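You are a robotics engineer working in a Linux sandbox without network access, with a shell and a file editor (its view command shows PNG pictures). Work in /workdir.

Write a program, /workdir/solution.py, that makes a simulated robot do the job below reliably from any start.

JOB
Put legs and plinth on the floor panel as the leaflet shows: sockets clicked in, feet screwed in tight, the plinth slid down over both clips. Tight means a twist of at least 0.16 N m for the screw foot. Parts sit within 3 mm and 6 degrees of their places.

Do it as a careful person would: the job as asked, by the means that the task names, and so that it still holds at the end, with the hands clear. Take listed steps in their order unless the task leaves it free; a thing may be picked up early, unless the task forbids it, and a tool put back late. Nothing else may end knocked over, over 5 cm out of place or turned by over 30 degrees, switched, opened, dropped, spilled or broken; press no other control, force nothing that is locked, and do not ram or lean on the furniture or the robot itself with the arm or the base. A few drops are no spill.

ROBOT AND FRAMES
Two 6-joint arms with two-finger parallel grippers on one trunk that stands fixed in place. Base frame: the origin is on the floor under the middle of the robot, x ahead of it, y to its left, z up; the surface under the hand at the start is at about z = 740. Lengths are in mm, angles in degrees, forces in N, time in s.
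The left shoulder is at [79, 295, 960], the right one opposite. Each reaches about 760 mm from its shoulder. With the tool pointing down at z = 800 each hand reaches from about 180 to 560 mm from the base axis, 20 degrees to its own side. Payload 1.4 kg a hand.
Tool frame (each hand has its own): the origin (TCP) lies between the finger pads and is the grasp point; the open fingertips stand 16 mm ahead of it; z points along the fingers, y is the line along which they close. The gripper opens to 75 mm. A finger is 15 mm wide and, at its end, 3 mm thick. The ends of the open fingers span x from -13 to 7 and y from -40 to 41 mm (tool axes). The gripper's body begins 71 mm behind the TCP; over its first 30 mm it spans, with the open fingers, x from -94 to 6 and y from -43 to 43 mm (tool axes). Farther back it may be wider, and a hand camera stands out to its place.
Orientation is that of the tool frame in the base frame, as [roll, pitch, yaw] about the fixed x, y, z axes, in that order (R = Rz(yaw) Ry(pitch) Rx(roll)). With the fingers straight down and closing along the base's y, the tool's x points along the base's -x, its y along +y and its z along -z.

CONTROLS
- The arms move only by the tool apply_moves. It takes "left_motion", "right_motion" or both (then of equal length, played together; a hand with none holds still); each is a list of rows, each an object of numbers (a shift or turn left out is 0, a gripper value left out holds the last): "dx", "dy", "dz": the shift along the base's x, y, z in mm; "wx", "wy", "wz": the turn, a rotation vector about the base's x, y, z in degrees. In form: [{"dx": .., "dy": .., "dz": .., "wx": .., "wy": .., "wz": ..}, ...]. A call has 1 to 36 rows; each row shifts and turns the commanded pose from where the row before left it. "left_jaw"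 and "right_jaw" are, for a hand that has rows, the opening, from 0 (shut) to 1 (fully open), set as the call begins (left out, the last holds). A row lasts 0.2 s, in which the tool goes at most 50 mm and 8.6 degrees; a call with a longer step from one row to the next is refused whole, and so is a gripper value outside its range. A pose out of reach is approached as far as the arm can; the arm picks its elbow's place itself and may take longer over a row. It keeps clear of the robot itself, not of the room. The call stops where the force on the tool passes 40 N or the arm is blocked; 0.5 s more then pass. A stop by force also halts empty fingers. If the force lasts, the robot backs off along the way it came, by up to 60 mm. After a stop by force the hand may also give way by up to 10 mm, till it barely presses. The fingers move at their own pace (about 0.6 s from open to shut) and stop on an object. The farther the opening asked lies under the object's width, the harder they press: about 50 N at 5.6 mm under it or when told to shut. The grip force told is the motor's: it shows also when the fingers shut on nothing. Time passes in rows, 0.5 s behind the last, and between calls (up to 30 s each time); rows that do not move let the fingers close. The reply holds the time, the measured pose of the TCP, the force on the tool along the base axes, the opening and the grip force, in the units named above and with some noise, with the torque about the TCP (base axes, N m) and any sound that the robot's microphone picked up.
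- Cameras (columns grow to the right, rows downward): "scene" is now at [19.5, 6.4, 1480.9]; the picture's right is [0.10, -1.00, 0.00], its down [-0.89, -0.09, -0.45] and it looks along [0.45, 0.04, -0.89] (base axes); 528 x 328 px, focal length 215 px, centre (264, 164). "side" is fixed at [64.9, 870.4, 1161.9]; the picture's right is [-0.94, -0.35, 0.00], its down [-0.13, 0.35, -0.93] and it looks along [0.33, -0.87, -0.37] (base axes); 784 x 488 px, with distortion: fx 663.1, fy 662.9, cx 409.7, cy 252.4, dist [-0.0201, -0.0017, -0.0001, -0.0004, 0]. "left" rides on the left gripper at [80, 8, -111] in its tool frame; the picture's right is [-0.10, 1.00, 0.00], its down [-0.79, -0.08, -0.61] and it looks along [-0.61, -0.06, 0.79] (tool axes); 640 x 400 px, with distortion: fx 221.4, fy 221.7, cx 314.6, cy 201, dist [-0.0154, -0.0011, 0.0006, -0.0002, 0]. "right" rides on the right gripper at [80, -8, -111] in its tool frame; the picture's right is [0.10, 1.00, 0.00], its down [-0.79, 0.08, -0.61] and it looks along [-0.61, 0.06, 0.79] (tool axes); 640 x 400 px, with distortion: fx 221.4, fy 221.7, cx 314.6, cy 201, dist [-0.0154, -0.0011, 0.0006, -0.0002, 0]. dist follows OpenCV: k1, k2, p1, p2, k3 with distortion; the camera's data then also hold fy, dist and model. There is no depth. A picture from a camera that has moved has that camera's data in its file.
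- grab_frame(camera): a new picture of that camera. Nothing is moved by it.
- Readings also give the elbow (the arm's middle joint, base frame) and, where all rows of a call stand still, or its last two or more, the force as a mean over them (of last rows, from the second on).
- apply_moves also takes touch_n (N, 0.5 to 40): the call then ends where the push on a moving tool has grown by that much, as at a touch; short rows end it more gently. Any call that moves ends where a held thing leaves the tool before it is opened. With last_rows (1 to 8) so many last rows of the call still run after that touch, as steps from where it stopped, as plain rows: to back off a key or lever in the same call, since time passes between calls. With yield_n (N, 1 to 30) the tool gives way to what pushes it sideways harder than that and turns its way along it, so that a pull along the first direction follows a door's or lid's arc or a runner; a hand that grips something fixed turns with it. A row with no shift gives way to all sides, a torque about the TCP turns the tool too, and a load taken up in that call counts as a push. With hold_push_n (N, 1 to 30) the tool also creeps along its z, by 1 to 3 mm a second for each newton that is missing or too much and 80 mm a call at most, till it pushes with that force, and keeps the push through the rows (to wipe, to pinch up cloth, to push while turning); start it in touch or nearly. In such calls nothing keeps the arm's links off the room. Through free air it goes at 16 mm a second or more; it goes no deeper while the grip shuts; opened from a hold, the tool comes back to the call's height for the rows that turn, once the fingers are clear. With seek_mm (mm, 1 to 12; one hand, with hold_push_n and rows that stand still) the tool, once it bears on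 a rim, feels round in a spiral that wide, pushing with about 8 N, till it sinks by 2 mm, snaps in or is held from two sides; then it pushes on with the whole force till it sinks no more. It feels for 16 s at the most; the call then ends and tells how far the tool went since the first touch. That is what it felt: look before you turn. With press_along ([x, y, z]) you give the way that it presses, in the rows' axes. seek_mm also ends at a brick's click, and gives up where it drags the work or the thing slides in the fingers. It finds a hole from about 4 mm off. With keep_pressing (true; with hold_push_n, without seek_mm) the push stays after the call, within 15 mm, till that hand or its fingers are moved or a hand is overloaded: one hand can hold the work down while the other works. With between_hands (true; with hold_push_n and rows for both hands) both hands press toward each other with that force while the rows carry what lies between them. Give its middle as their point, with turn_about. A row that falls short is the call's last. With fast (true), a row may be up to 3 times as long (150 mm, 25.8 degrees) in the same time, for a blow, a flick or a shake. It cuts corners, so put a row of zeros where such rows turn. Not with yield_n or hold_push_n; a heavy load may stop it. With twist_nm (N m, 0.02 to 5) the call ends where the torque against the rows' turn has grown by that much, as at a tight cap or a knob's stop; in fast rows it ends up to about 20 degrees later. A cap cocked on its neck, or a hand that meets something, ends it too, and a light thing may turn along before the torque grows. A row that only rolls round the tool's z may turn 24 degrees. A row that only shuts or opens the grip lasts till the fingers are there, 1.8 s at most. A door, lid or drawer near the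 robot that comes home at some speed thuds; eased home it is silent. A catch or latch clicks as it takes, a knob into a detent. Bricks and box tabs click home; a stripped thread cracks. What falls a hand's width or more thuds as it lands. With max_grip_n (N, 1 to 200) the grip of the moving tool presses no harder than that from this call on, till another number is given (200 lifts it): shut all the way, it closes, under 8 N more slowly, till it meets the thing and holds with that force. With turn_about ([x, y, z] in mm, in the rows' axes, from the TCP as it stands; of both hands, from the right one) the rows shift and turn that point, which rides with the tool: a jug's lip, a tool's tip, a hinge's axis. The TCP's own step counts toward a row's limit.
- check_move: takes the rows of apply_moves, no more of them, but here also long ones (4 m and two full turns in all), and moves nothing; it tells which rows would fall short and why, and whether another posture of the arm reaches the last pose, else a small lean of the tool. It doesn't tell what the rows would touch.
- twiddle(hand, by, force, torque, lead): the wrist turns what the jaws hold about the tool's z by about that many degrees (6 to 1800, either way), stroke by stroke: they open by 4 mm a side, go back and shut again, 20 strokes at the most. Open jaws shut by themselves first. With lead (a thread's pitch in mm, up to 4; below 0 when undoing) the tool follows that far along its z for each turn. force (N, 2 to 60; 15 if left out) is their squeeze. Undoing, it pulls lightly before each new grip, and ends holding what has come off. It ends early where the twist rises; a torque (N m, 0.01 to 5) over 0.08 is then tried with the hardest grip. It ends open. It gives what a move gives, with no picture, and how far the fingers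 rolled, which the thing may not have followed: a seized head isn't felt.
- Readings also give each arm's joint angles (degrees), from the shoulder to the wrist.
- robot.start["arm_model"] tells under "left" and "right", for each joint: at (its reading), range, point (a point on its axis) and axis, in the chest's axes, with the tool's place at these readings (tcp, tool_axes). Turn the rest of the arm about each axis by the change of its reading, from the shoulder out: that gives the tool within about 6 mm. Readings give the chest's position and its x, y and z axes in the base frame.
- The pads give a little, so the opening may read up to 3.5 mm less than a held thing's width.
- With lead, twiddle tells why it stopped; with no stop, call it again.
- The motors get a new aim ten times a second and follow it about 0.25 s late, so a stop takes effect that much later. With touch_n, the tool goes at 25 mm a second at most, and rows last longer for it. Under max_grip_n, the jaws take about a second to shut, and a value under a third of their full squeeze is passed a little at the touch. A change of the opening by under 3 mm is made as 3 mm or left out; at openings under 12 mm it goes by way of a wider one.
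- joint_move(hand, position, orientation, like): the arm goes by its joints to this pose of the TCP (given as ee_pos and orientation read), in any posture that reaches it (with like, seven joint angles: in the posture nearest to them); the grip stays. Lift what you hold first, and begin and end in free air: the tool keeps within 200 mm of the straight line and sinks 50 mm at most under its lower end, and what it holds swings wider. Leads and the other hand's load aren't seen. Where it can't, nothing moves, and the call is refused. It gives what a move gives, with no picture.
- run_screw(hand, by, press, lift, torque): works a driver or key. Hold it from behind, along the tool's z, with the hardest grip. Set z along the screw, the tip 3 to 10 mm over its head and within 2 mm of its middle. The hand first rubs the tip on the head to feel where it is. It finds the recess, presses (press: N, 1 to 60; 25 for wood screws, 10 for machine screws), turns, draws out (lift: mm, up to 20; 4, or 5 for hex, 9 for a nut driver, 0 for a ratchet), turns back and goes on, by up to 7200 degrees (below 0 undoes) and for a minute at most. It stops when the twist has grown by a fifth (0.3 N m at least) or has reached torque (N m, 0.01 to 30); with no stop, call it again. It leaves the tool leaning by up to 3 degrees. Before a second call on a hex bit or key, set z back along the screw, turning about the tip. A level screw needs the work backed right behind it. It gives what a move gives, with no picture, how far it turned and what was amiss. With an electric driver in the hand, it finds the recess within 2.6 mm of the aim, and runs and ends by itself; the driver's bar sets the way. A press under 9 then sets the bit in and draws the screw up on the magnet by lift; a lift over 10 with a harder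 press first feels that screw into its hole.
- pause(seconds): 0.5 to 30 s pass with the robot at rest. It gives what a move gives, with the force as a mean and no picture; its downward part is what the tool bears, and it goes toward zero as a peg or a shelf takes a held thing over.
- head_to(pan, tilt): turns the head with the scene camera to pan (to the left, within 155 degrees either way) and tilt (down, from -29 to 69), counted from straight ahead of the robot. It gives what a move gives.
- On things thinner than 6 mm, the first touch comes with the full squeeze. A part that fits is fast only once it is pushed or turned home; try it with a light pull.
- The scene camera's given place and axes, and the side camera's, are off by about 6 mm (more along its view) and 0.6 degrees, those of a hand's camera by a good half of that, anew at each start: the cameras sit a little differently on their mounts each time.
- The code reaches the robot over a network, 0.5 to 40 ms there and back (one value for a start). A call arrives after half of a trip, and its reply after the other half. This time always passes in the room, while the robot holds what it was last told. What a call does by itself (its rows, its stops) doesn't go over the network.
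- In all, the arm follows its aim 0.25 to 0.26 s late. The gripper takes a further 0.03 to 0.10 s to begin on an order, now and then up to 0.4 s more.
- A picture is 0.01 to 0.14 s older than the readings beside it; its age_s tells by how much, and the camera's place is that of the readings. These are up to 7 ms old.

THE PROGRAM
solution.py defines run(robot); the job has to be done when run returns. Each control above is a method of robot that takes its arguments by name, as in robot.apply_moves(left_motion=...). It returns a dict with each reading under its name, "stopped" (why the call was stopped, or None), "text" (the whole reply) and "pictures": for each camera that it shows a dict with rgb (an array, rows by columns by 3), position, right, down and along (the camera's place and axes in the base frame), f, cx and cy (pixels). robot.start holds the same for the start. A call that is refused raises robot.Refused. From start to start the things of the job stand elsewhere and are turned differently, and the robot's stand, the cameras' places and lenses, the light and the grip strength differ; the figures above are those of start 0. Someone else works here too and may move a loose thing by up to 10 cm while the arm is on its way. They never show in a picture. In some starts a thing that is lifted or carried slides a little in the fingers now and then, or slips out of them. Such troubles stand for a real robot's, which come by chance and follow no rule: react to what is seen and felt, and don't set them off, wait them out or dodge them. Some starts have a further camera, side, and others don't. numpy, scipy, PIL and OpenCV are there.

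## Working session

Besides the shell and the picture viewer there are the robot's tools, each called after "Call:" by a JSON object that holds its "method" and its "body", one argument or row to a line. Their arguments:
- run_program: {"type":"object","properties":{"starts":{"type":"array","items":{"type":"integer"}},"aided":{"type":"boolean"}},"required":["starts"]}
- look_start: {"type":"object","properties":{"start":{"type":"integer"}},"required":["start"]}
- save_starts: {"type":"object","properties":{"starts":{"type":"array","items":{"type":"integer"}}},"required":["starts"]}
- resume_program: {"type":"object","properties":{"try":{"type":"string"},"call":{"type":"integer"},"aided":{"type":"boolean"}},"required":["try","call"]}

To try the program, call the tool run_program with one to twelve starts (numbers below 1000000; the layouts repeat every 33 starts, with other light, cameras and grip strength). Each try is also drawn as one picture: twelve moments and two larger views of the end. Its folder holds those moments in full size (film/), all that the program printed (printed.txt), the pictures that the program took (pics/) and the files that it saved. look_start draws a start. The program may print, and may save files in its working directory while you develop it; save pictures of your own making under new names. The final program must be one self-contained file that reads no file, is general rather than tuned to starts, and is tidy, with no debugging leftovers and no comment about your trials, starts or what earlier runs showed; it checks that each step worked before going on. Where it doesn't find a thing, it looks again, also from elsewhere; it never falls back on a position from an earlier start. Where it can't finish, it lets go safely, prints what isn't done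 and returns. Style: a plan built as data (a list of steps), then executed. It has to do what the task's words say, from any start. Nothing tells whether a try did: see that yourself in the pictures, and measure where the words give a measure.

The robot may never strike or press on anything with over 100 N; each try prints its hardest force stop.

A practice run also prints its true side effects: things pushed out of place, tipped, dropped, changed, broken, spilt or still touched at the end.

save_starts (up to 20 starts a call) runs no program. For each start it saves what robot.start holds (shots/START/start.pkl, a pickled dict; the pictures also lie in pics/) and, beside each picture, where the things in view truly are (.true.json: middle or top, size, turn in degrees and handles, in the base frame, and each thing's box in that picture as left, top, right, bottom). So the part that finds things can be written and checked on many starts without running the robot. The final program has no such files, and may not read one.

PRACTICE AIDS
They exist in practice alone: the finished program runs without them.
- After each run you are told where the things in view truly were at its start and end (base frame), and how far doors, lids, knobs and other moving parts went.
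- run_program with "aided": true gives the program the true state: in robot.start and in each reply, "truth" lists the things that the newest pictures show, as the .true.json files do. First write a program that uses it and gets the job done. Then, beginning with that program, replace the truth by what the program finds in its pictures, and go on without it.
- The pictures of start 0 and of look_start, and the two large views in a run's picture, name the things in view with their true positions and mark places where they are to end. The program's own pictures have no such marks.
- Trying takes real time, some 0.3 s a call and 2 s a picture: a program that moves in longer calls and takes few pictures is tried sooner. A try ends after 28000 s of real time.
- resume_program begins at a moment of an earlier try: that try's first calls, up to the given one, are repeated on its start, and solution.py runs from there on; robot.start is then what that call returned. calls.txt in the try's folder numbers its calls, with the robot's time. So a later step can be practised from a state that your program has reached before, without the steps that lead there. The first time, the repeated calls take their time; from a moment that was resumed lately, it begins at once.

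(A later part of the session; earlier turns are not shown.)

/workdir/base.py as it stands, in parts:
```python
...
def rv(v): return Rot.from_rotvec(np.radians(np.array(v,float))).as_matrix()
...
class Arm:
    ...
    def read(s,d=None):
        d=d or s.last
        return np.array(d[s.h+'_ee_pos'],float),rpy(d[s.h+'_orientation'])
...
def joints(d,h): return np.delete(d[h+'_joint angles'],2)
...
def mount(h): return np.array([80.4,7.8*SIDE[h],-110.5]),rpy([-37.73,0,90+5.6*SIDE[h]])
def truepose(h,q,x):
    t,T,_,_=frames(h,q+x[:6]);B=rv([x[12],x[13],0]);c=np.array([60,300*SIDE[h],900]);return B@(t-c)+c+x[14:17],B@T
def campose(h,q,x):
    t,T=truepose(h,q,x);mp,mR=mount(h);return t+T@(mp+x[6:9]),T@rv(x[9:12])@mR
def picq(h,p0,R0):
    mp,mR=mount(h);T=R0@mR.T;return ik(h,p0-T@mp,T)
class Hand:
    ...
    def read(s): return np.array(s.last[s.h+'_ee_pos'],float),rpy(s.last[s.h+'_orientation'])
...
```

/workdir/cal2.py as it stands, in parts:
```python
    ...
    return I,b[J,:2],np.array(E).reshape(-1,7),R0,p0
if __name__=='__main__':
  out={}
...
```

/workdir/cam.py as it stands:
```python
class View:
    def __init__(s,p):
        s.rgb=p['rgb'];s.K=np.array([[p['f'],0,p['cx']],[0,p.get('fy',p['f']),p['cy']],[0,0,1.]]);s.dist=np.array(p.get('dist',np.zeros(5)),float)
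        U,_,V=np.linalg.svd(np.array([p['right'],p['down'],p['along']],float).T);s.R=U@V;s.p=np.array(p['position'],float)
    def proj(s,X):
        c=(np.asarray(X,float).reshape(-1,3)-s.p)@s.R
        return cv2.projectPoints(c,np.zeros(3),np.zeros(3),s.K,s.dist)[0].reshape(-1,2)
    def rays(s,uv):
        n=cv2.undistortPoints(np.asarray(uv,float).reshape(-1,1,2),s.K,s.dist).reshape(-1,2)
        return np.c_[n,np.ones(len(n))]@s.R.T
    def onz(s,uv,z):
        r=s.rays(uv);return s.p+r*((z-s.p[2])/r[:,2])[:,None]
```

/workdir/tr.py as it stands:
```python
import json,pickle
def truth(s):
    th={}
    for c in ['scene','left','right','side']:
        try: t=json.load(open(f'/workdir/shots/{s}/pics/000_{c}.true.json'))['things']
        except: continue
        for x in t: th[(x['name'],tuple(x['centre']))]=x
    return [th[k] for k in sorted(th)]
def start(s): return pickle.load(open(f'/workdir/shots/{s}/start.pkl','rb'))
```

```bash
cd /workdir; cat > mos.py <<'E'
import sys,cv2,numpy as np,glob
def mos(files,cols=3,scale=1,crop=None,out='v/a.png'):
    ims=[]
    for f in files:
        i=cv2.imread(f) if isinstance(f,str) else f
        if isinstance(f,str):
            if 'left' in f or 'right' in f: i=i[::-1,::-1]
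            if crop: i=i[crop[1]:crop[3],crop[0]:crop[2]]
        i=cv2.resize(i,None,fx=scale,fy=scale,interpolation=cv2.INTER_CUBIC)
        if isinstance(f,str): cv2.putText(i,f.split('/')[-1][:-4],(3,14),0,.5,(0,0,255),1)
        ims.append(i)
    H=max(i.shape[0] for i in ims);W=max(i.shape[1] for i in ims);rows=-(-len(ims)//cols);M=np.zeros((H*rows,W*cols,3),np.uint8)
    for k,i in enumerate(ims):M[k//cols*H:k//cols*H+i.shape[0],k%cols*W:k%cols*W+i.shape[1]]=i
    cv2.imwrite(out,M)
if __name__=='__main__':
    run=sys.argv[1];ids=sys.argv[2].split(',');cols=int(sys.argv[3]);sc=float(sys.argv[4]);crop=list(map(int,sys.argv[5].split(','))) if len(sys.argv)>5 and sys.argv[5]!='-' else None
    mos([glob.glob(f'runs/{run}/pics/{int(i):03d}_*.png')[0] for i in ids],cols,sc,crop,sys.argv[6] if len(sys.argv)>6 else 'v/a.png')
E
ls runs/006_start0/pics/*.png | xargs -n1 basename | tr '\n' ' '; sed -n 14,26p runs/006_start0/printed.txt | cut -c1-140;python3 - <<'E'
import pickle
log=pickle.load(open('runs/006_start0/log.pkl','rb'))
for l in log[1:4]: print(l[2]['pictures']['left']['position'])
E
```

```text
000_left.png 000_right.png 000_scene.png 000_side.png 002_left.png 003_left.png 004_left.png 007_left.png 012_left.png 017_left.png 021_left.png 028_left.png 033_left.png 035_left.png 037_left.png 040_side.png 042_side.png 045_side.png 048_side.png 052_left.png 057_left.png 061_left.png 062_side.png 064_left.png 067_left.png 068_side.png 070_left.png 074_left.png 077_left.png go l t16.9 [296.4 307.6 878.7] [ 0.1  0.2 -0. ] F [2.2, -0.2, 0.2] T [-0.01, 0.04, -0.02] o 75.1 0.0 None []
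fine l t18.1 [294.8 309.6 831.7] [-0.2 -0.2  0.2] F [-1.0, 0.6, 0.4] T [-0.01, 0.01, -0.03] o 75.1 0.1 None []
fine l t19.1 [294.8 308.7 830.1] [-0.2 -0.2  0.2] F [-0.7, -0.2, 0.8] T [0.02, 0.06, -0.01] o 75.1 0.0 None []
fine l t20.0 [293.5 307.6 828.6] [ 0.1  0.3 -0.3] F [-0.5, 0.2, -0.2] T [0.0, 0.01, -0.01] o 75.1 0.1 None []
fine l t21.2 [296.8 307.4 785.9] [ 0.  -0.3  0.1] F [-0.2, 0.7, 1.2] T [-0.01, 0.0, -0.01] o 75.1 0.1 None []
fine l t22.2 [294.3 308.2 783.4] [0.1 0.1 0.1] F [1.2, -0.5, 0.6] T [-0.01, -0.02, -0.03] o 75.1 0.0 None []
fine l t23.1 [294.1 308.  783.4] [0.1 0.2 0.1] F [-0.6, -0.8, -0.3] T [0.04, 0.03, -0.01] o 75.1 0.0 None []
grip l t24.1 [294.7 307.8 783.7] [ 0.1  0.1 -0. ] F [-0.5, -0.6, -0.5] T [-0.02, 0.0, 0.02] o 36.2 49.9 None []
go l t25.5 [293.2 307.9 896.2] [ 0.1  0.4 -0. ] F [-0.7, -0.4, -0.8] T [0.0, -0.03, 0.04] o 36.2 50.4 None []
go l t31.5 [ 172.1  689.1 1059.1] [ 53.9 -53.5  77.5] F [-0.1, -0.8, -0.3] T [0.0, 0.05, 0.02] o 36.2 50.0 None []
go l t34.5 [ 168.7  691.6 1063.1] [ 76.9 -77.4  64. ] F [0.3, 0.4, 1.6] T [-0.05, 0.03, 0.05] o 36.2 49.7 None []
go l t39.5 [ 169.9  689.4 1058.6] [84.6 -8.   7.9] F [-0.7, -0.4, 0.7] T [-0.01, -0.01, 0.04] o 36.2 50.1 None []
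go l t44.7 [ 172.2  689.6 1058.9] [ 65.6 -64.5  71.4] F [0.9, 0.3, 0.1] T [-0.07, 0.05, 0.0] o 36.2 50.2 None []
[ 246.   231.4 1106.4]
[ 246.   231.4 1106.4]
[ 246.1  231.4 1106.4]
```

```bash
cd /workdir; python3 mos.py 006_start0 7,12,33,35,61,77 3 1.6 130,130,520,400; python3 mos.py 006_start0 40,42,45,48 2 1 - v/b.png
```

```text
(no output)
```

View /workdir/v/a.png

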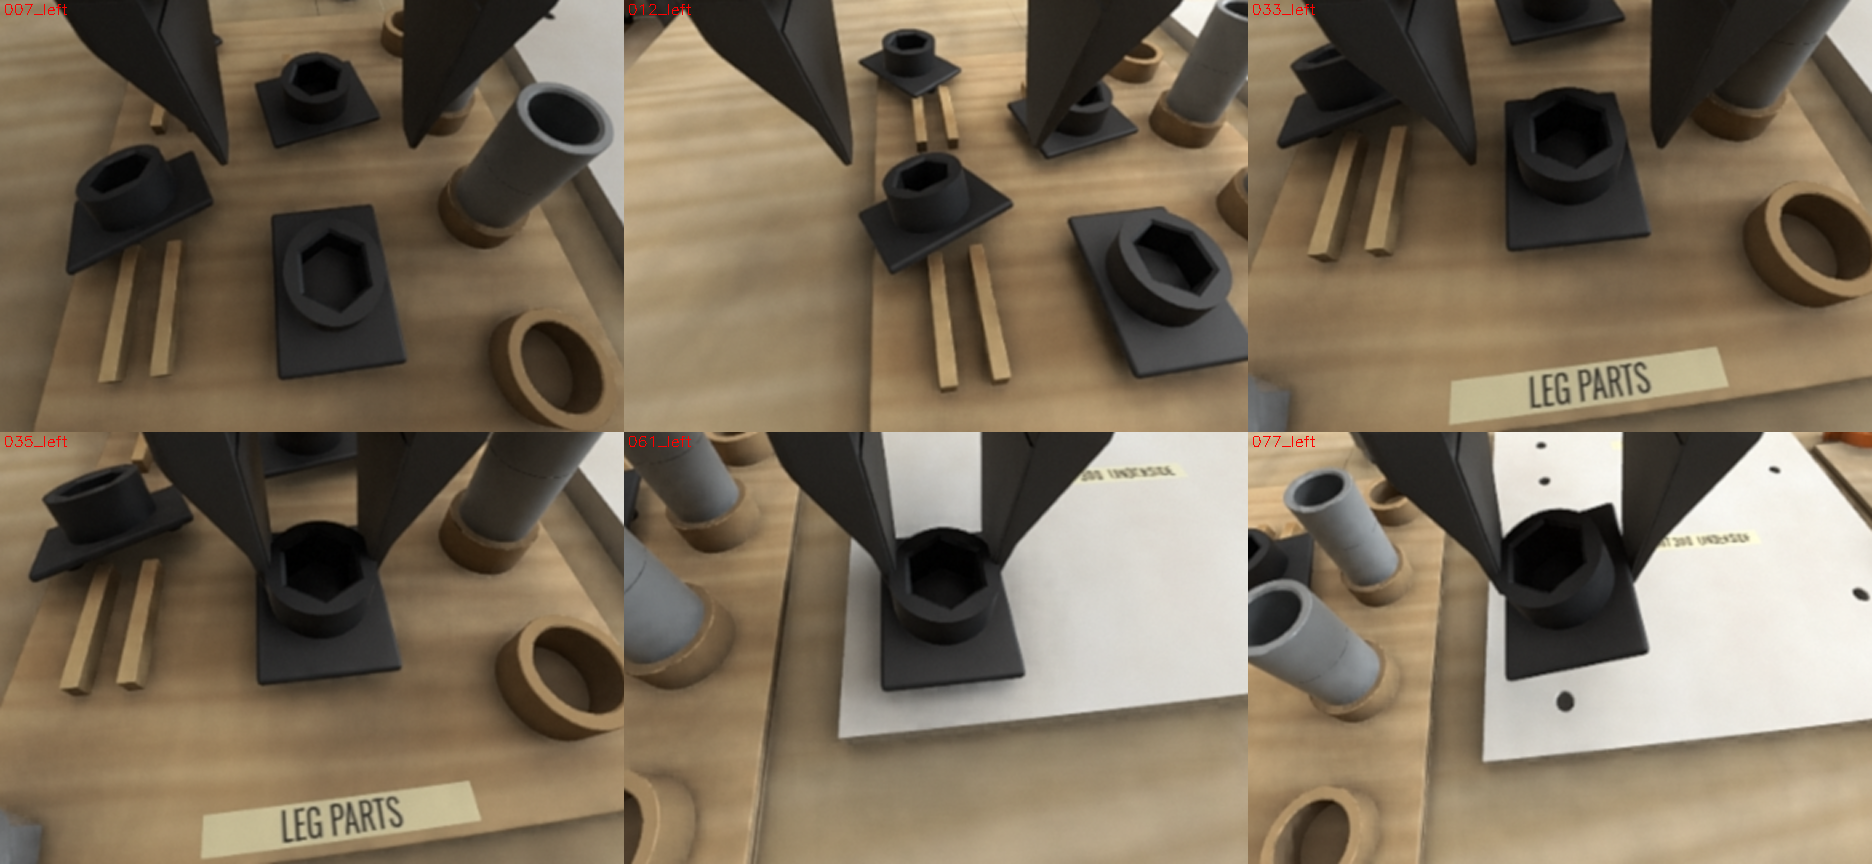

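View /workdir/v/b.png

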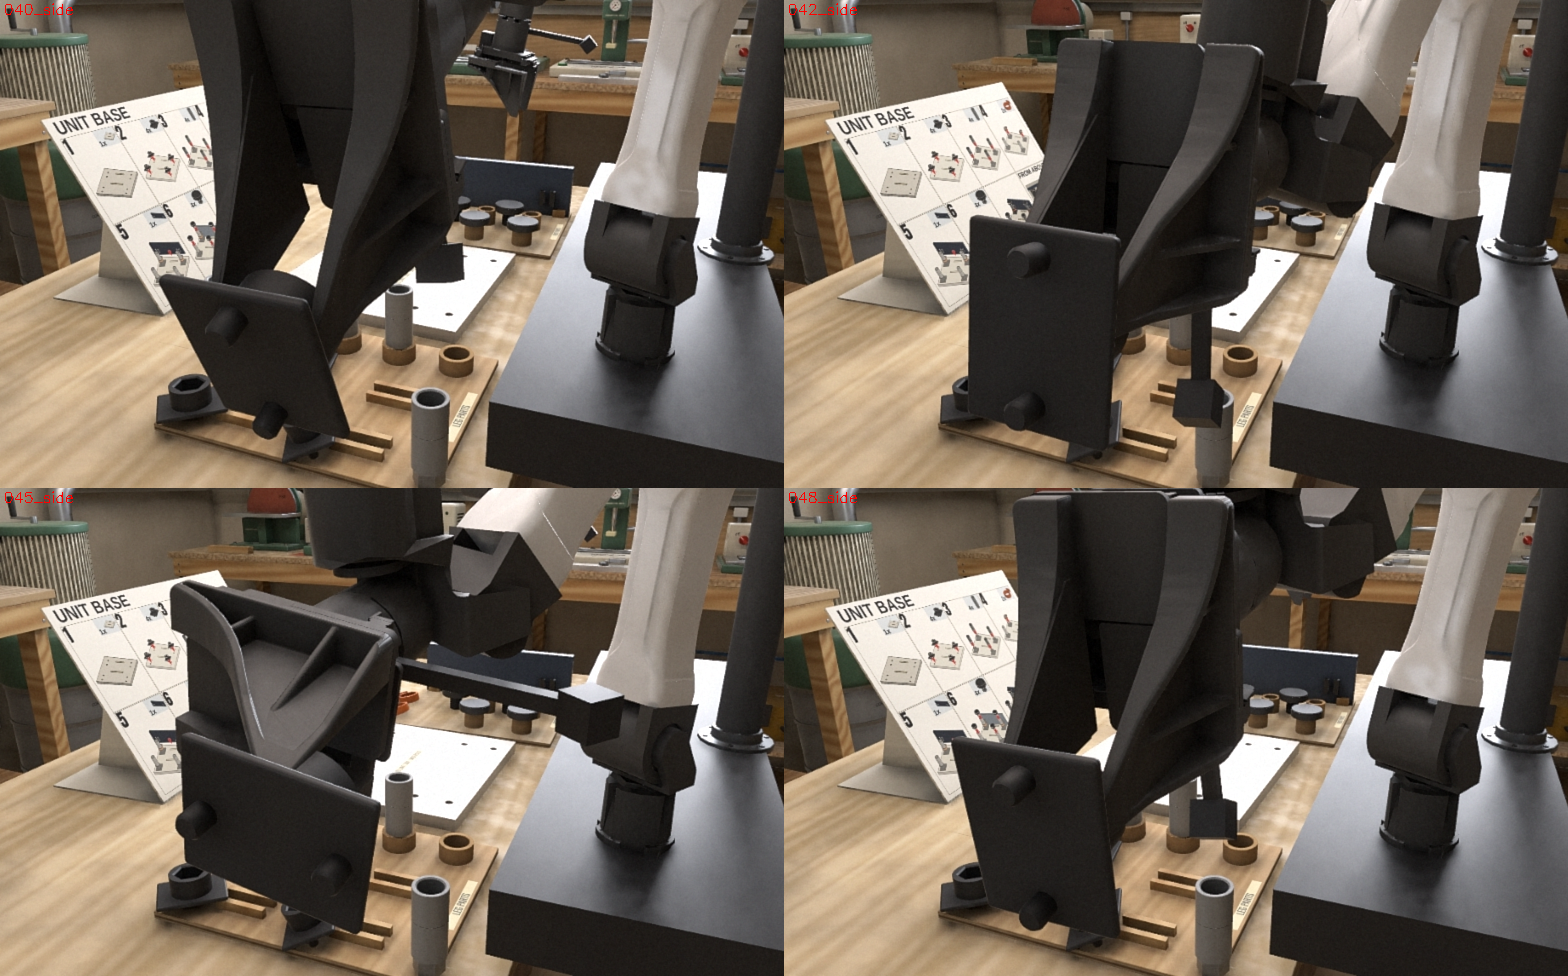

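```bash
cd /workdir; python3 - <<'E'
from mos import *
from tr import *
a=[cv2.imread(f'runs/006_start0/pics/{i:03d}_left.png')[150:400,140:500] for i in (52,57)]
a[0]=cv2.imread('runs/005_start0/pics/000_left.png')[150:400,140:500]
a=[(255*(i/255.)**.55).astype(np.uint8) for i in a]
mos(a,2,2.6)
ims=[]
for s in [4,7,11,16,20,21]:
    d=start(s);t=[x for x in json.load(open(f'shots/{s}/pics/000_right.true.json'))['things']]
    ims.append(np.ascontiguousarray(d['pictures']['right']['rgb'][::-1,::-1,::-1]))
mos(ims,3,.9,None,'v/b.png')
E
```

```text
(no output)
```

View /workdir/v/a.png

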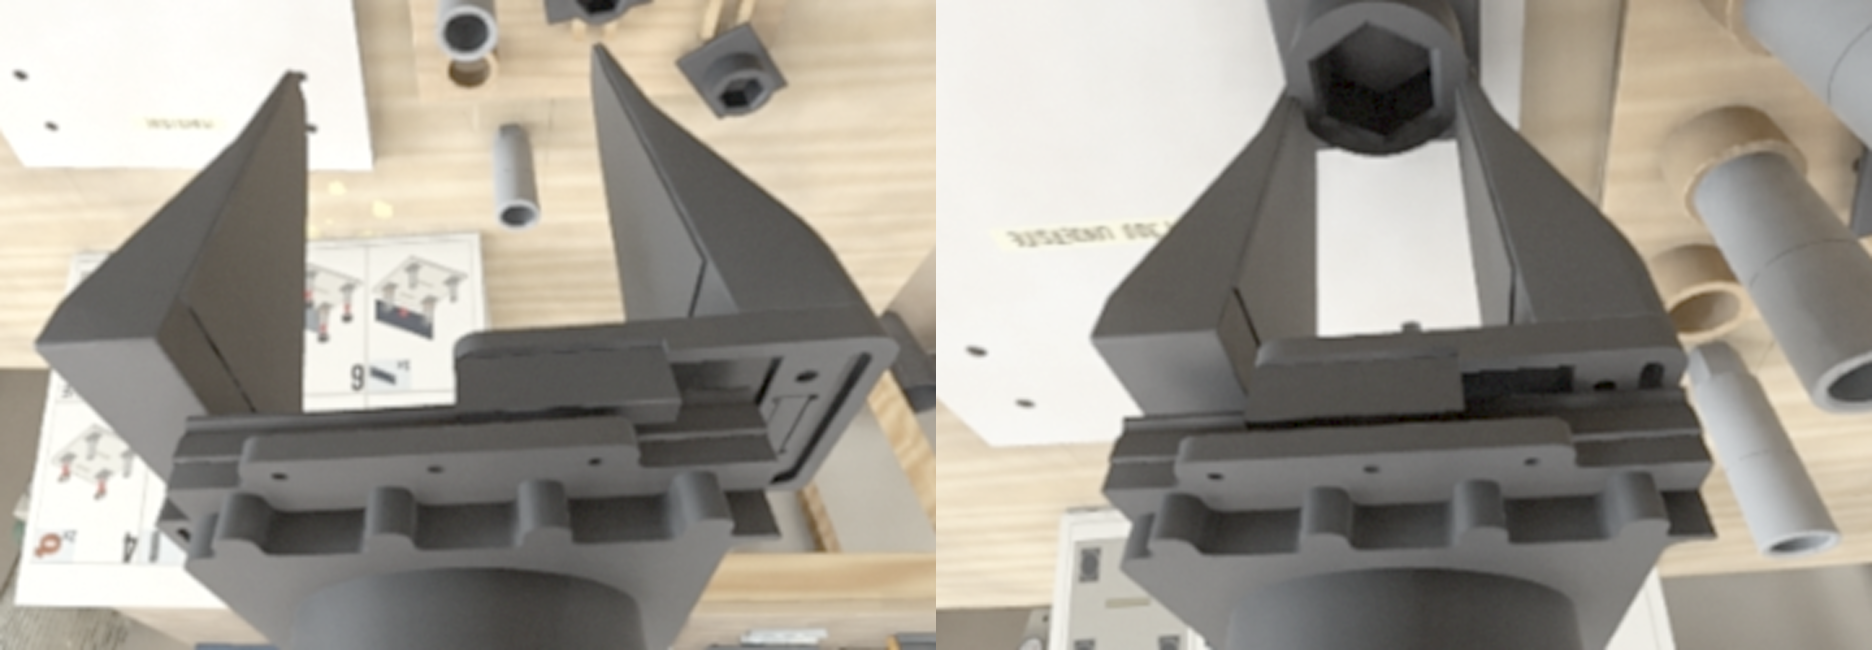

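View /workdir/v/b.png

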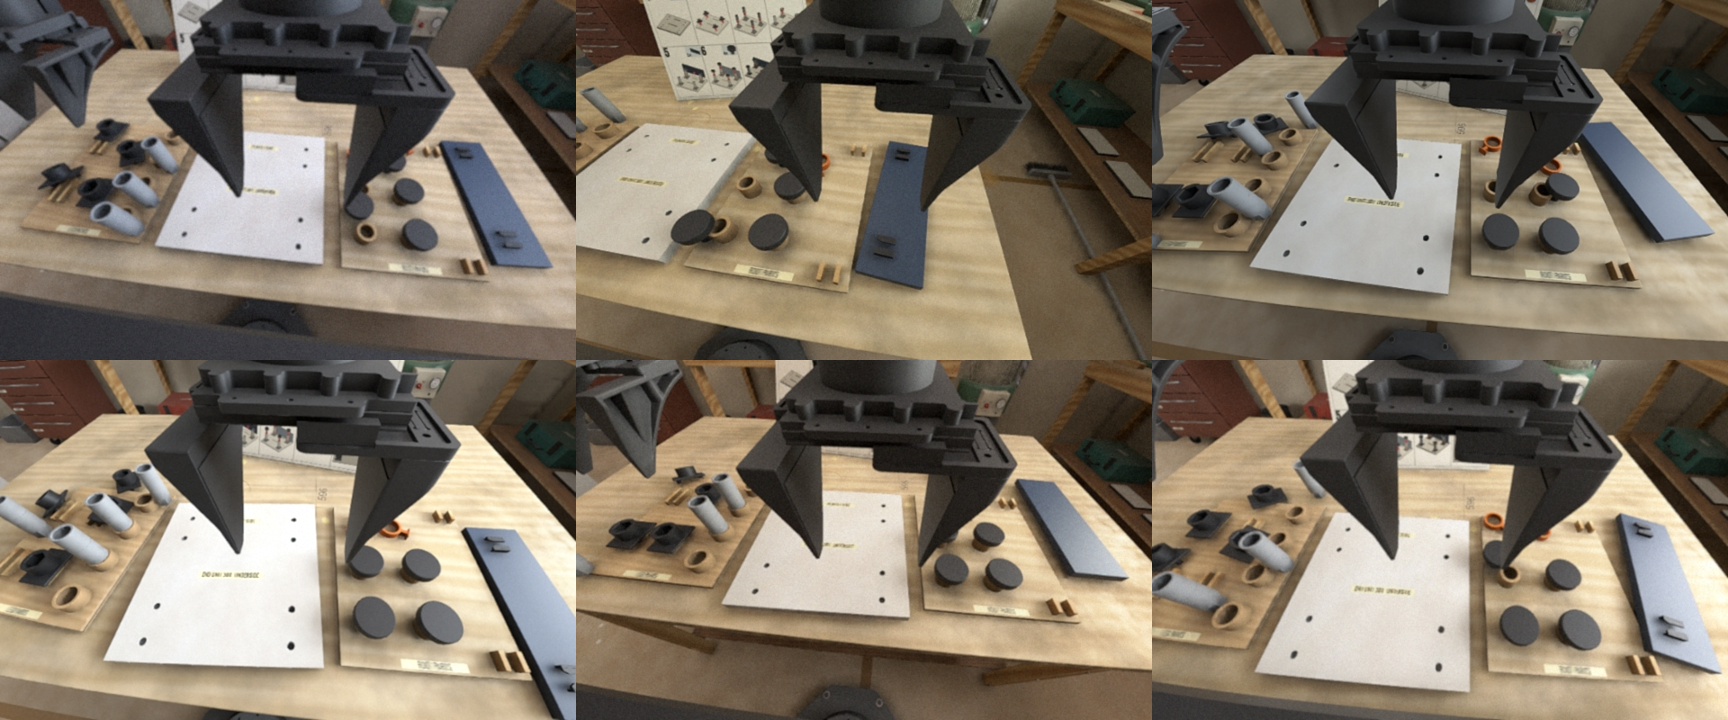

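```bash
cd /workdir; python3 - <<'E'
exec(open('base.py').read());exec(open('cam.py').read())
from tr import *
C=pickle.load(open('C.pkl','rb'));x=C[0,'left'];v=View(start(0)['pictures']['left']);mp,mR=mount('left');v.p=mp+x[6:9];v.R=rv(x[9:12])@mR
def uv(p):return (np.array(p)+.5)/2.6-.5+[140,150]
def tri(a,b,sg):
    A=np.zeros((3,3));B=np.zeros(3)
    for p,o in((a,75.1),(b,36.2)):
        r=v.rays(uv(p))[0];r/=np.linalg.norm(r);M=np.eye(3)-np.outer(r,r);A+=M;B+=M@(v.p-[0,sg*o/2,0])
    return np.linalg.solve(A,B)
for n,a,b,s in [('mid',(240,143),(325,137),-1),('knee',(62,303),(172,297),-1),('base',(38,343),(157,336),-1),('ibase',(157,337),(280,330),-1),('pad',(190,306),(300,288),-1),('kneeR',(812,228),(697,240),1),('baseR',(895,340),(745,352),1),('padR',(705,260),(578,268),1)]:print(n,tri(a,b,s))
def ony(p,y):r=v.rays(uv(p))[0];return v.p+r*(y-v.p[1])/r[1]
def onz(p,z):r=v.rays(uv(p))[0];return v.p+r*(z-v.p[2])/r[2]
print('tips',onz((293,72),16),onz((598,44),16))
print([ony(p,-37.5) for p in [(303,80),(307,110),(305,200),(303,410),(255,140),(190,306),(157,337)]])
print([ony(p,37.5) for p in [(592,50),(595,110),(625,318),(640,140),(705,260)]])
# body pts
log=pickle.load(open('runs/006_start0/log.pkl','rb'))
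P=[l for l in log if l[0]=='pic' and l[1]=='side'][2];i=log.index(P);r=log[i-1][2]
t,T=truepose('left',joints(r,'left'),x);s=View(P[2]['pictures']['side']);s.p=T.T@(s.p-t);s.R=T.T@s.R;print('side cam in tool',s.p)
def sy(p,y):r=s.rays(np.array(p)-[0,488])[0];return s.p+r*(y-s.p[1])/r[1]
sg=np.sign(s.p[1]);print([sy(p,sg*y) for p,y in [((185,583),43),((172,610),25),((235,650),34),((245,715),24),((385,630),43),((330,735),24),((590,686),8),((622,700),20),((605,742),20)]])
E
```

```text
mid [ 3.48 -8.2  -9.85]
knee [  3.97 -26.77 -51.53]
base [  5.37 -25.26 -59.99]
ibase [  5.11  -5.93 -59.97]
pad [  1.1   -5.83 -50.32]
kneeR [  1.24  25.82 -44.32]
baseR [  6.91  23.06 -68.89]
padR [  6.31   3.93 -53.04]
tips [  5.65 -38.74  16.  ] [ 6.04 39.   16.  ]
[array([  1.87, -37.5 ,  17.92]), array([ -5.23, -37.5 ,  14.24]), array([-18.98, -37.5 ,  -5.77]), array([-47.84, -37.5 , -45.04]), array([ 10.76, -37.5 , -18.85]), array([  9.12, -37.5 , -57.6 ]), array([ 13.44, -37.5 , -65.72])]
[array([ 4.69, 37.5 , 15.63]), array([-8.66, 37.5 ,  8.44]), array([-36.83,  37.5 , -33.46]), array([ 10.65,  37.5 , -28.29]), array([ 15.33,  37.5 , -60.31])]
side cam in tool [ 83.32 135.74 170.5 ]
[array([-89.86,  43.  , -50.12]), array([-104.65,   25.  ,  -59.48]), array([-47.29,  34.  , -23.11]), array([-26.94,  24.  ,   0.98]), array([ -2.84,  43.  , -58.01]), array([ 2.94, 24.  , -3.57]), array([  75.41,    8.  , -144.65]), array([  91.03,   20.  , -109.32]), array([ 88.74,  20.  , -64.94])]
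```

```bash
mkdir -p /workdir/src; cd /workdir/src; cat > 10_geometry.py <<'E'
# ---------------------------------------------------------------- geometry

UP = np.array([0.0, 0.0, 1.0])


def turn(vector):
    """Rotation matrix of a rotation vector in degrees."""
    return cv2.Rodrigues(np.radians(np.array(vector, float)))[0]


def turn_of(matrix):
    """Rotation vector, in degrees, of a rotation matrix or a pose."""
    return np.degrees(Rotation.from_matrix(matrix[:3, :3]).as_rotvec())


def pose(place=(0, 0, 0), rotation=(0, 0, 0)):
    """4x4 pose from a place and a rotation matrix or vector."""
    result = np.eye(4)
    result[:3, :3] = turn(rotation) if np.ndim(rotation) == 1 else rotation
    result[:3, 3] = place
    return result


def yawed(degrees):
    return pose(rotation=(0, 0, degrees))


def inverse(p):
    return pose(-p[:3, :3].T @ p[:3, 3], p[:3, :3].T)


def carry(p, points):
    """Points of the frame p, in the frame that p is given in."""
    return np.asarray(points, float) @ p[:3, :3].T + p[:3, 3]


def nudged(p, step):
    """p shifted by step[:3] and turned about its origin by step[3:], both in world axes."""
    return pose(p[:3, 3] + step[:3], turn(step[3:]) @ p[:3, :3])


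def shifted(p, shift):
    return pose(p[:3, 3] + shift, p[:3, :3])


def step_to(a, b):
    """The step with which nudged() takes a to b."""
    return np.r_[b[:3, 3] - a[:3, 3], turn_of(b[:3, :3] @ a[:3, :3].T)]


def unit(vectors):
    return vectors / (np.linalg.norm(vectors, axis=-1, keepdims=True) + 1e-12)


def heading(vector):
    return math.degrees(math.atan2(vector[1], vector[0]))


def tilt_of(p):
    return math.degrees(math.acos(np.clip(p[2, 2], -1, 1)))


def wrapped(angle, period=360):
    return (angle + period / 2) % period - period / 2


def levelled(p):
    """p with its z axis set upright by the shortest turn."""
    axis = unit(np.cross(p[:3, 2], UP))
    return pose(p[:3, 3], turn(axis * tilt_of(p)) @ p[:3, :3])


def ring(radius, z, sides=40, phase=0.0):
    angles = np.radians(phase) + np.arange(sides) * 2 * np.pi / sides
    return np.c_[radius * np.cos(angles), radius * np.sin(angles), np.full(sides, z)]


def prism(radius, low, high, sides=40, phase=0.0):
    return np.r_[ring(radius, low, sides, phase), ring(radius, high, sides, phase)]


def box(xs, ys, zs):
    return np.array(list(itertools.product(xs, ys, zs)), float)


class Shape:
    """A union of convex solids, with the rims of its holes and points along all its edges."""

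    def __init__(self, solids, rims=(), spacing=2.5):
        self.solids, self.planes, lines = solids, [], []
        for vertices in solids:
            hull = ConvexHull(vertices)
            self.planes.append(np.unique(hull.equations.round(6), axis=0))
            for face, others in enumerate(hull.neighbors):
                for corner, other in enumerate(others):
                    first, second = hull.equations[[face, other], :3]
                    if face < other and first @ second < 0.9999:
                        ends = vertices[np.delete(hull.simplices[face], corner)]
                        lines.append((*ends, first, second, first @ second > 0.95))
        for loop, normal in rims:
            lines += [(a, b, normal, normal, False) for a, b in zip(loop, np.roll(loop, 1, 0))]
        rows = []
        for a, b, first, second, smooth in lines:
            length = np.linalg.norm(b - a)
            count = math.ceil(length / spacing)
            rows += [np.r_[a + (b - a) * (k + 0.5) / count, (b - a) / length, first, second,
                           smooth, length / count] for k in range(count)]
        rows = np.array(rows)
        self.points, self.tangents, self.first, self.second = np.split(rows[:, :12], 4, axis=1)
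        self.smooth, self.lengths = rows[:, 12] > 0, rows[:, 13]
        self.corners = np.concatenate(solids)
        self.radius = np.linalg.norm(self.corners, axis=1).max()

    def hides(self, points, eye, margin):
        """Which points the shape, grown by margin, hides from the eye (all in its own frame)."""
        hidden = np.zeros(len(points), bool)
        for planes in self.planes:
            near = points @ planes[:, :3].T + planes[:, 3] - margin
            slope = near - (planes[:, :3] @ eye + planes[:, 3] - margin) + 1e-9
            crossing = near / slope
            enter = np.where(slope > 0, crossing, 0).max(1)
            leave = np.where(slope < 0, crossing, 1).min(1)
            hidden |= np.maximum(enter, 0) < np.minimum(leave, 1)
        return hidden

    def distance(self, points):
        """Roughly how far the points (in its own frame) lie outside of the shape."""
        return np.min([(points @ p[:, :3].T + p[:, 3]).max(-1) for p in self.planes], axis=0)

    def edges_from(self, eye):
        """Indices of the edge points that can be seen from the eye."""
        sight = eye - self.points
        first, second = (sight * self.first).sum(1) > 0, (sight * self.second).sum(1) > 0
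        chosen = np.flatnonzero(np.where(self.smooth, first ^ second, first | second))
        return chosen[~self.hides(self.points[chosen], eye, -0.15)]


def rough_samples(shape, spacing):
    """Points on the edges of a shape, thinned out to about that spacing."""
    points = np.r_[shape.corners, shape.points]
    return points[np.unique((points / spacing).round(), axis=0, return_index=True)[1]]
E
cat > 00_head.py <<'E'
import itertools
import math
from dataclasses import dataclass, field

import cv2
import numpy as np
from scipy.optimize import least_squares
from scipy.spatial import ConvexHull
from scipy.spatial.transform import Rotation
E
cat > 30_vision.py <<'E'
# ---------------------------------------------------------------- vision


def sample(image, pixels):
    """Bilinear values of an image at an array of pixel places."""
    flat = pixels.reshape(-1, 2).astype(np.float32)
    count = len(flat)
    flat = np.resize(flat, (count // 1024 + 1, 1024, 2))
    values = cv2.remap(image, flat, None, cv2.INTER_LINEAR, borderMode=cv2.BORDER_REPLICATE)
    return values.reshape(-1, *image.shape[2:])[:count].reshape(*pixels.shape[:-1], *image.shape[2:])


class View:
    """One picture with its camera, and the things that stand in the way of its view."""

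    def __init__(self, picture):
        self.image = cv2.GaussianBlur(picture["rgb"].astype(np.float32), (0, 0), 0.6)
        self.focal = np.array([picture["f"], picture.get("fy", picture["f"])])
        self.centre = np.array([picture["cx"], picture["cy"]]) - PIXEL_CENTRE
        self.radial = np.array(picture.get("dist", (0, 0)))[:2]
        self.skew = np.array(picture.get("dist", (0, 0, 0, 0)))[2:4]
        left, _, right = np.linalg.svd(np.array([picture[k] for k in ("right", "down", "along")]).T)
        self.stated = pose(picture["position"], left @ right)
        self.camera = self.stated
        self.covers = []

    def project(self, points):
        local = (points - self.camera[:3, 3]) @ self.camera[:3, :3]
        flat = np.clip(local[..., :2] / np.maximum(local[..., 2:], 1.0), -3, 3)
        square = (flat ** 2).sum(-1, keepdims=True)
        bent = flat * (1 + self.radial[0] * square + self.radial[1] * square ** 2)
        bent += 2 * flat * (flat @ self.skew[::-1])[..., None] + square * self.skew[::-1]
        return bent * self.focal + self.centre

    def inside(self, pixels, border=3):
        size = np.array(self.image.shape[1::-1])
        return ((pixels > border) & (pixels < size - 1 - border)).all(-1)

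    def hidden(self, points, others=()):
        hidden = np.zeros(len(points), bool)
        for shape, place in [*self.covers, *others]:
            back = inverse(place)
            hidden |= shape.hides(carry(back, points), carry(back, self.camera[:3, 3]), 1.0)
        return hidden

    def open_edges(self, shape, place, others=()):
        """Indices of the shape's edge points that this picture should show."""
        chosen = shape.edges_from(carry(inverse(place), self.camera[:3, 3]))
        points = carry(place, shape.points[chosen])
        shown = self.inside(self.project(points))
        return chosen[shown][~self.hidden(points[shown], others)]

    def match_edges(self, shape, place, chosen, reach):
        """For edge points: the offset to the picture's nearest edge (px), its strength (0 to 1),
        how the offset changes with a step of the pose, and the points' weights."""
        points = carry(place, shape.points[chosen])
        pixels = self.project(points)
        along = self.project(points + shape.tangents[chosen] @ place[:3, :3].T) - pixels
        weights = np.minimum(1, np.linalg.norm(along, axis=1) * shape.lengths[chosen] / 3)
        along = unit(along)
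        across = along[:, ::-1] * (1, -1)
        offsets = np.arange(-reach - 1, reach + 1.1, 0.5)
        grid = pixels[:, None] + offsets[:, None] * across[:, None]
        profile = sum(sample(self.image, grid + s * along[:, None]) for s in (-1.5, 0, 1.5)) / 3
        slope = np.linalg.norm(profile[:, 2:] - profile[:, :-2], axis=2)
        level = profile[:, 1:-1].mean(2)
        slope, left, right, offsets = slope[:, 1:-1], slope[:, :-2], slope[:, 2:], offsets[2:-2]
        strength = slope ** 2 / (slope ** 2 + (3 + 0.07 * level[:, 1:-1]) ** 2)
        strength *= (slope >= left) & (slope > right)
        best = (np.arange(len(points)), (strength * np.exp(-0.7 * (offsets / reach) ** 2)).argmax(1))
        bend = np.maximum(2 * slope[best] - left[best] - right[best], 1e-3)
        found = offsets[best[1]] + np.clip(0.25 * (right[best] - left[best]) / bend, -0.25, 0.25)
        push = np.stack([((self.project(points + axis) - pixels) * across).sum(1) for axis in np.eye(3)], 1)
        jacobian = np.c_[push, np.radians(np.cross(points - place[:3, 3], push))]
        return found, strength[best], jacobian, weights


@dataclass
class Fit:
    place: np.ndarray
    support: float
    information: np.ndarray
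    seen: float


def fit_edges(shape, start, views, slack=(10, 10), reaches=(6, 5, 4, 3, 2, 2), others=(), anchor=None):
    """Move a shape till its edges lie on those in the pictures.

    slack: how far (mm, degrees; two numbers or six) it is likely to lie from anchor or start."""
    anchor = start if anchor is None else anchor
    prior = np.diag(1 / np.repeat(slack, 6 // len(slack)) ** 2.0)
    place = start
    for index, reach in enumerate(reaches):
        if index % 3 == 0:
            shown = [(view, view.open_edges(shape, place, others)) for view in views]
        matches = [view.match_edges(shape, place, chosen, reach) for view, chosen in shown if len(chosen)]
        if not matches:
            return Fit(start, 0.0, np.zeros((6, 6)), 0.0)
        found, strength, jacobian, weights = (np.concatenate(m) for m in zip(*matches))
        step, pull = np.zeros(6), prior @ step_to(place, anchor)
        for scale in (0.5, 0.3, 0.2):
            miss = (found - jacobian @ step) / (scale * reach)
            trust = weights * strength / (1 + miss ** 2) ** 1.5
            information = jacobian.T * trust @ jacobian
            step = np.linalg.solve(information + prior, jacobian.T @ (trust * found) + pull)
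        place = nudged(place, step)
    support = weights @ (strength * np.exp(-((found - jacobian @ step) / 0.8) ** 2)) / weights.sum()
    return Fit(place, support, information, weights.sum())
E
cd ..; cat > dev.py <<'E'
import glob,pickle,sys,json,time,warnings
def load(upto='99'):
    g={'__name__':'sol'};import types;m=types.ModuleType('sol');sys.modules['sol']=m
    for f in sorted(glob.glob('/workdir/src/*.py')):
        if f.split('/')[-1][:2]<=upto: exec(compile(open(f).read(),f,'exec'),m.__dict__)
    return m
S=load();globals().update({k:v for k,v in S.__dict__.items() if not k.startswith('__')})
import numpy as np,cv2
np.set_printoptions(precision=2,suppress=True,linewidth=170)
from mos import mos
def draw(v,items,scale=3,pad=25,others=(),gamma=.7,size=None):
    uv=np.concatenate([v.project(carry(T,s.points[v.open_edges(s,T,others)])) for s,T in items])
    if len(uv)==0: return np.zeros((50,50,3),np.uint8)
    a=np.maximum(uv.min(0)-pad,0).astype(int);b=(uv.max(0)+pad).astype(int)
    im=(255*(v.image[a[1]:b[1],a[0]:b[0],::-1]/255)**gamma).clip(0,255).astype(np.uint8)
    if size: scale=size/max(im.shape[:2])
    im=cv2.resize(im,None,fx=scale,fy=scale,interpolation=cv2.INTER_CUBIC)
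    for p in ((uv-a+.5)*scale-.5): cv2.circle(im,(int(round(p[0])),int(round(p[1]))),1 if scale>2 else 0,(0,0,255),-1)
    return np.ascontiguousarray(im[::-1,::-1]) if v.image.shape[1]==640 else im
E
cat > dims.py <<'E'
from dev import *
import dev,base
S.PIXEL_CENTRE=0.0
C=pickle.load(open('C.pkl','rb'))
def fingers(T,o):
    f=np.r_[box((-4,6),(0,3),(16,)),box((-47,6),(0,26),(-50,-70))]
    sh=Shape([f+[0,o/2,0],(f+[0,o/2,0])*[1,-1,1],box((-94,8),(-45,45),(-140,-62))],spacing=30);return [(sh,T)]
def views(run,st):
    out=[];o={'left':75,'right':75}
    for l in pickle.load(open(f'runs/{run}/log.pkl','rb')):
        if l[0]!='pic':
            if l[0]!='start':o[l[1]]=l[-1][l[1]+'_opening']
        elif l[1] in o:
            h=l[1];v=View(l[2]['pictures'][h]);q=base.picq(h,v.stated[:3,3],v.stated[:3,:3])
            if q is None: continue
            v.camera=pose(*base.campose(h,q,C[st,h]));v.tool=pose(*base.truepose(h,q,C[st,h]));v.covers=fingers(v.tool,o[h]);v.h=h;v.o=o[h];out.append(v)
    return out
def dimfit(make,d,groups,free=None,its=6,slack=(3,3)):
    """groups: list of [pose, views]; dims by Gauss-Newton with poses marginalised"""
    d=dict(d);free=free or list(d)
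    for it in range(its):
        sh=make(**d);N=len(free);H=np.eye(N)*.3;g=np.zeros(N);sup=[]
        alt=[make(**{**d,k:d[k]+.05}) for k in free]
        for G in groups:
            f=fit_edges(sh,G[0],G[1],slack,(4,3,2,2) if it<2 else (2,2));G[0]=T=f.place;sup.append(f.support);J=[];r=[];w=[]
            for v in G[1]:
                ch=v.open_edges(sh,T)
                if not len(ch):continue
                fo,st,ja,we=v.match_edges(sh,T,ch,3 if it<3 else 2);cols=[]
                for a in alt:
                    from scipy.spatial import cKDTree
                    key=lambda s:np.c_[s.points,20*(s.first+s.second)]
                    i=cKDTree(key(a)).query(key(sh)[ch])[1];dp=(a.points[i]-sh.points[ch])/.05;dp-=sh.tangents[ch]*(dp*sh.tangents[ch]).sum(1)[:,None];dp[np.linalg.norm(dp,axis=1)>3]=0
                    cols.append((dp@T[:3,:3].T*ja[:,:3]).sum(1))
                J.append(np.c_[np.array(cols).T,ja]);r.append(fo);w.append(we*st/(1+(fo/(1 if it<3 else .5))**2)**1.5)
            J,r,w=map(np.concatenate,(J,r,w));A=J.T*w@J;b=J.T@(w*r);A[N:,N:]+=np.eye(6)*.1;K=A[:N,N:]@np.linalg.inv(A[N:,N:]);H+=A[:N,:N]-K@A[N:,:N];g+=b[:N]-K@b[N:]
        s=np.linalg.solve(H,g)
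        for k,x in zip(free,s):d[k]+=x
    print({k:round(float(x),2) for k,x in d.items()},'sd',np.sqrt(np.diag(np.linalg.inv(H)))*.5,'sup',np.array(sup)[:8],np.mean(sup));return d
def panel(a,b,hx,y1,y2,y3,y4,r,t):
    return Shape([box((-a,a),(-b,b),(-t,0))],[(ring(r,0,16)+[x,y,0],UP) for x in(-hx,hx) for y in(y1,y2,y3,y4)],spacing=5)
def socket(a,b,t,R,h,hx):
    return Shape([box((-a,a),(-b,b),(0,t)),prism(R,t,h)],[(ring(hx,h,6,30),UP)])
if __name__=='__main__':
    V0=views('005_start0',0);V1=views('005_start1',1);V6=views('006_start0',0)
    for pc in (0,.5):
        for v in V0+V1: v.centre=np.array([314.6,201])-pc
        G=[[pose([418,-4,758],[0,0,-92]),[v]] for v in V0[::2]]+[[pose([426,-7,758],[0,0,-88]),[v]] for v in V1[::2]]
        dimfit(panel,dict(a=149,b=150,hx=105,y1=105,y2=55,y3=-75,y4=-125,r=5,t=18),G,['a','hx','y1','y2','y3','y4','r','t'],its=4)
    for v in V0+V1: v.centre=np.array([314.6,201])
    G=[[pose([295,308,762],[0,0,-90]),V6[3:9]],[pose([404,303,762],[0,0,12]),V6[3:9]],[pose([482,408,762],[0,0,-50]),V6[3:9]]]
    d=dimfit(socket,dict(a=27,b=35,t=4,R=20,h=24,hx=16),G)
    for g in G:print(g[0][:3,3],turn_of(g[0]))
    mos([draw(v,[(socket(**d),G[0][0])],size=450) for v in (V6[3],V6[4],V6[7],V6[8])],4)
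E
timeout 550 python3 dims.py
```

```text
{'a': 149.21, 'b': 150.0, 'hx': 104.91, 'y1': 104.84, 'y2': 54.89, 'y3': -74.95, 'y4': -124.95, 'r': 4.93, 't': 17.78} sd [0.05 0.04 0.07 0.07 0.05 0.04 0.02 0.04] sup [0.74 0.84 0.88 0.79 0.77 0.83 0.15 0.84] 0.7923709637145802
{'a': 149.2, 'b': 150.0, 'hx': 104.91, 'y1': 104.84, 'y2': 54.88, 'y3': -74.95, 'y4': -124.94, 'r': 4.92, 't': 17.81} sd [0.05 0.04 0.07 0.07 0.05 0.04 0.02 0.04] sup [0.74 0.84 0.88 0.79 0.77 0.83 0.16 0.84] 0.7943943809049642
{'a': 27.39, 'b': 35.29, 't': 2.99, 'R': 20.62, 'h': 23.79, 'hx': 15.94} sd [0.03 0.05 0.13 0.04 0.12 0.05] sup [0.22 0.5  0.45] 0.38905818750700444
[297.45 307.66 758.45] [  0.82   4.57 -89.66]
[401.15 303.98 759.76] [ 1.02 -0.88 12.74]
[479.91 409.85 758.8 ] [  1.37   3.23 -50.41]
```

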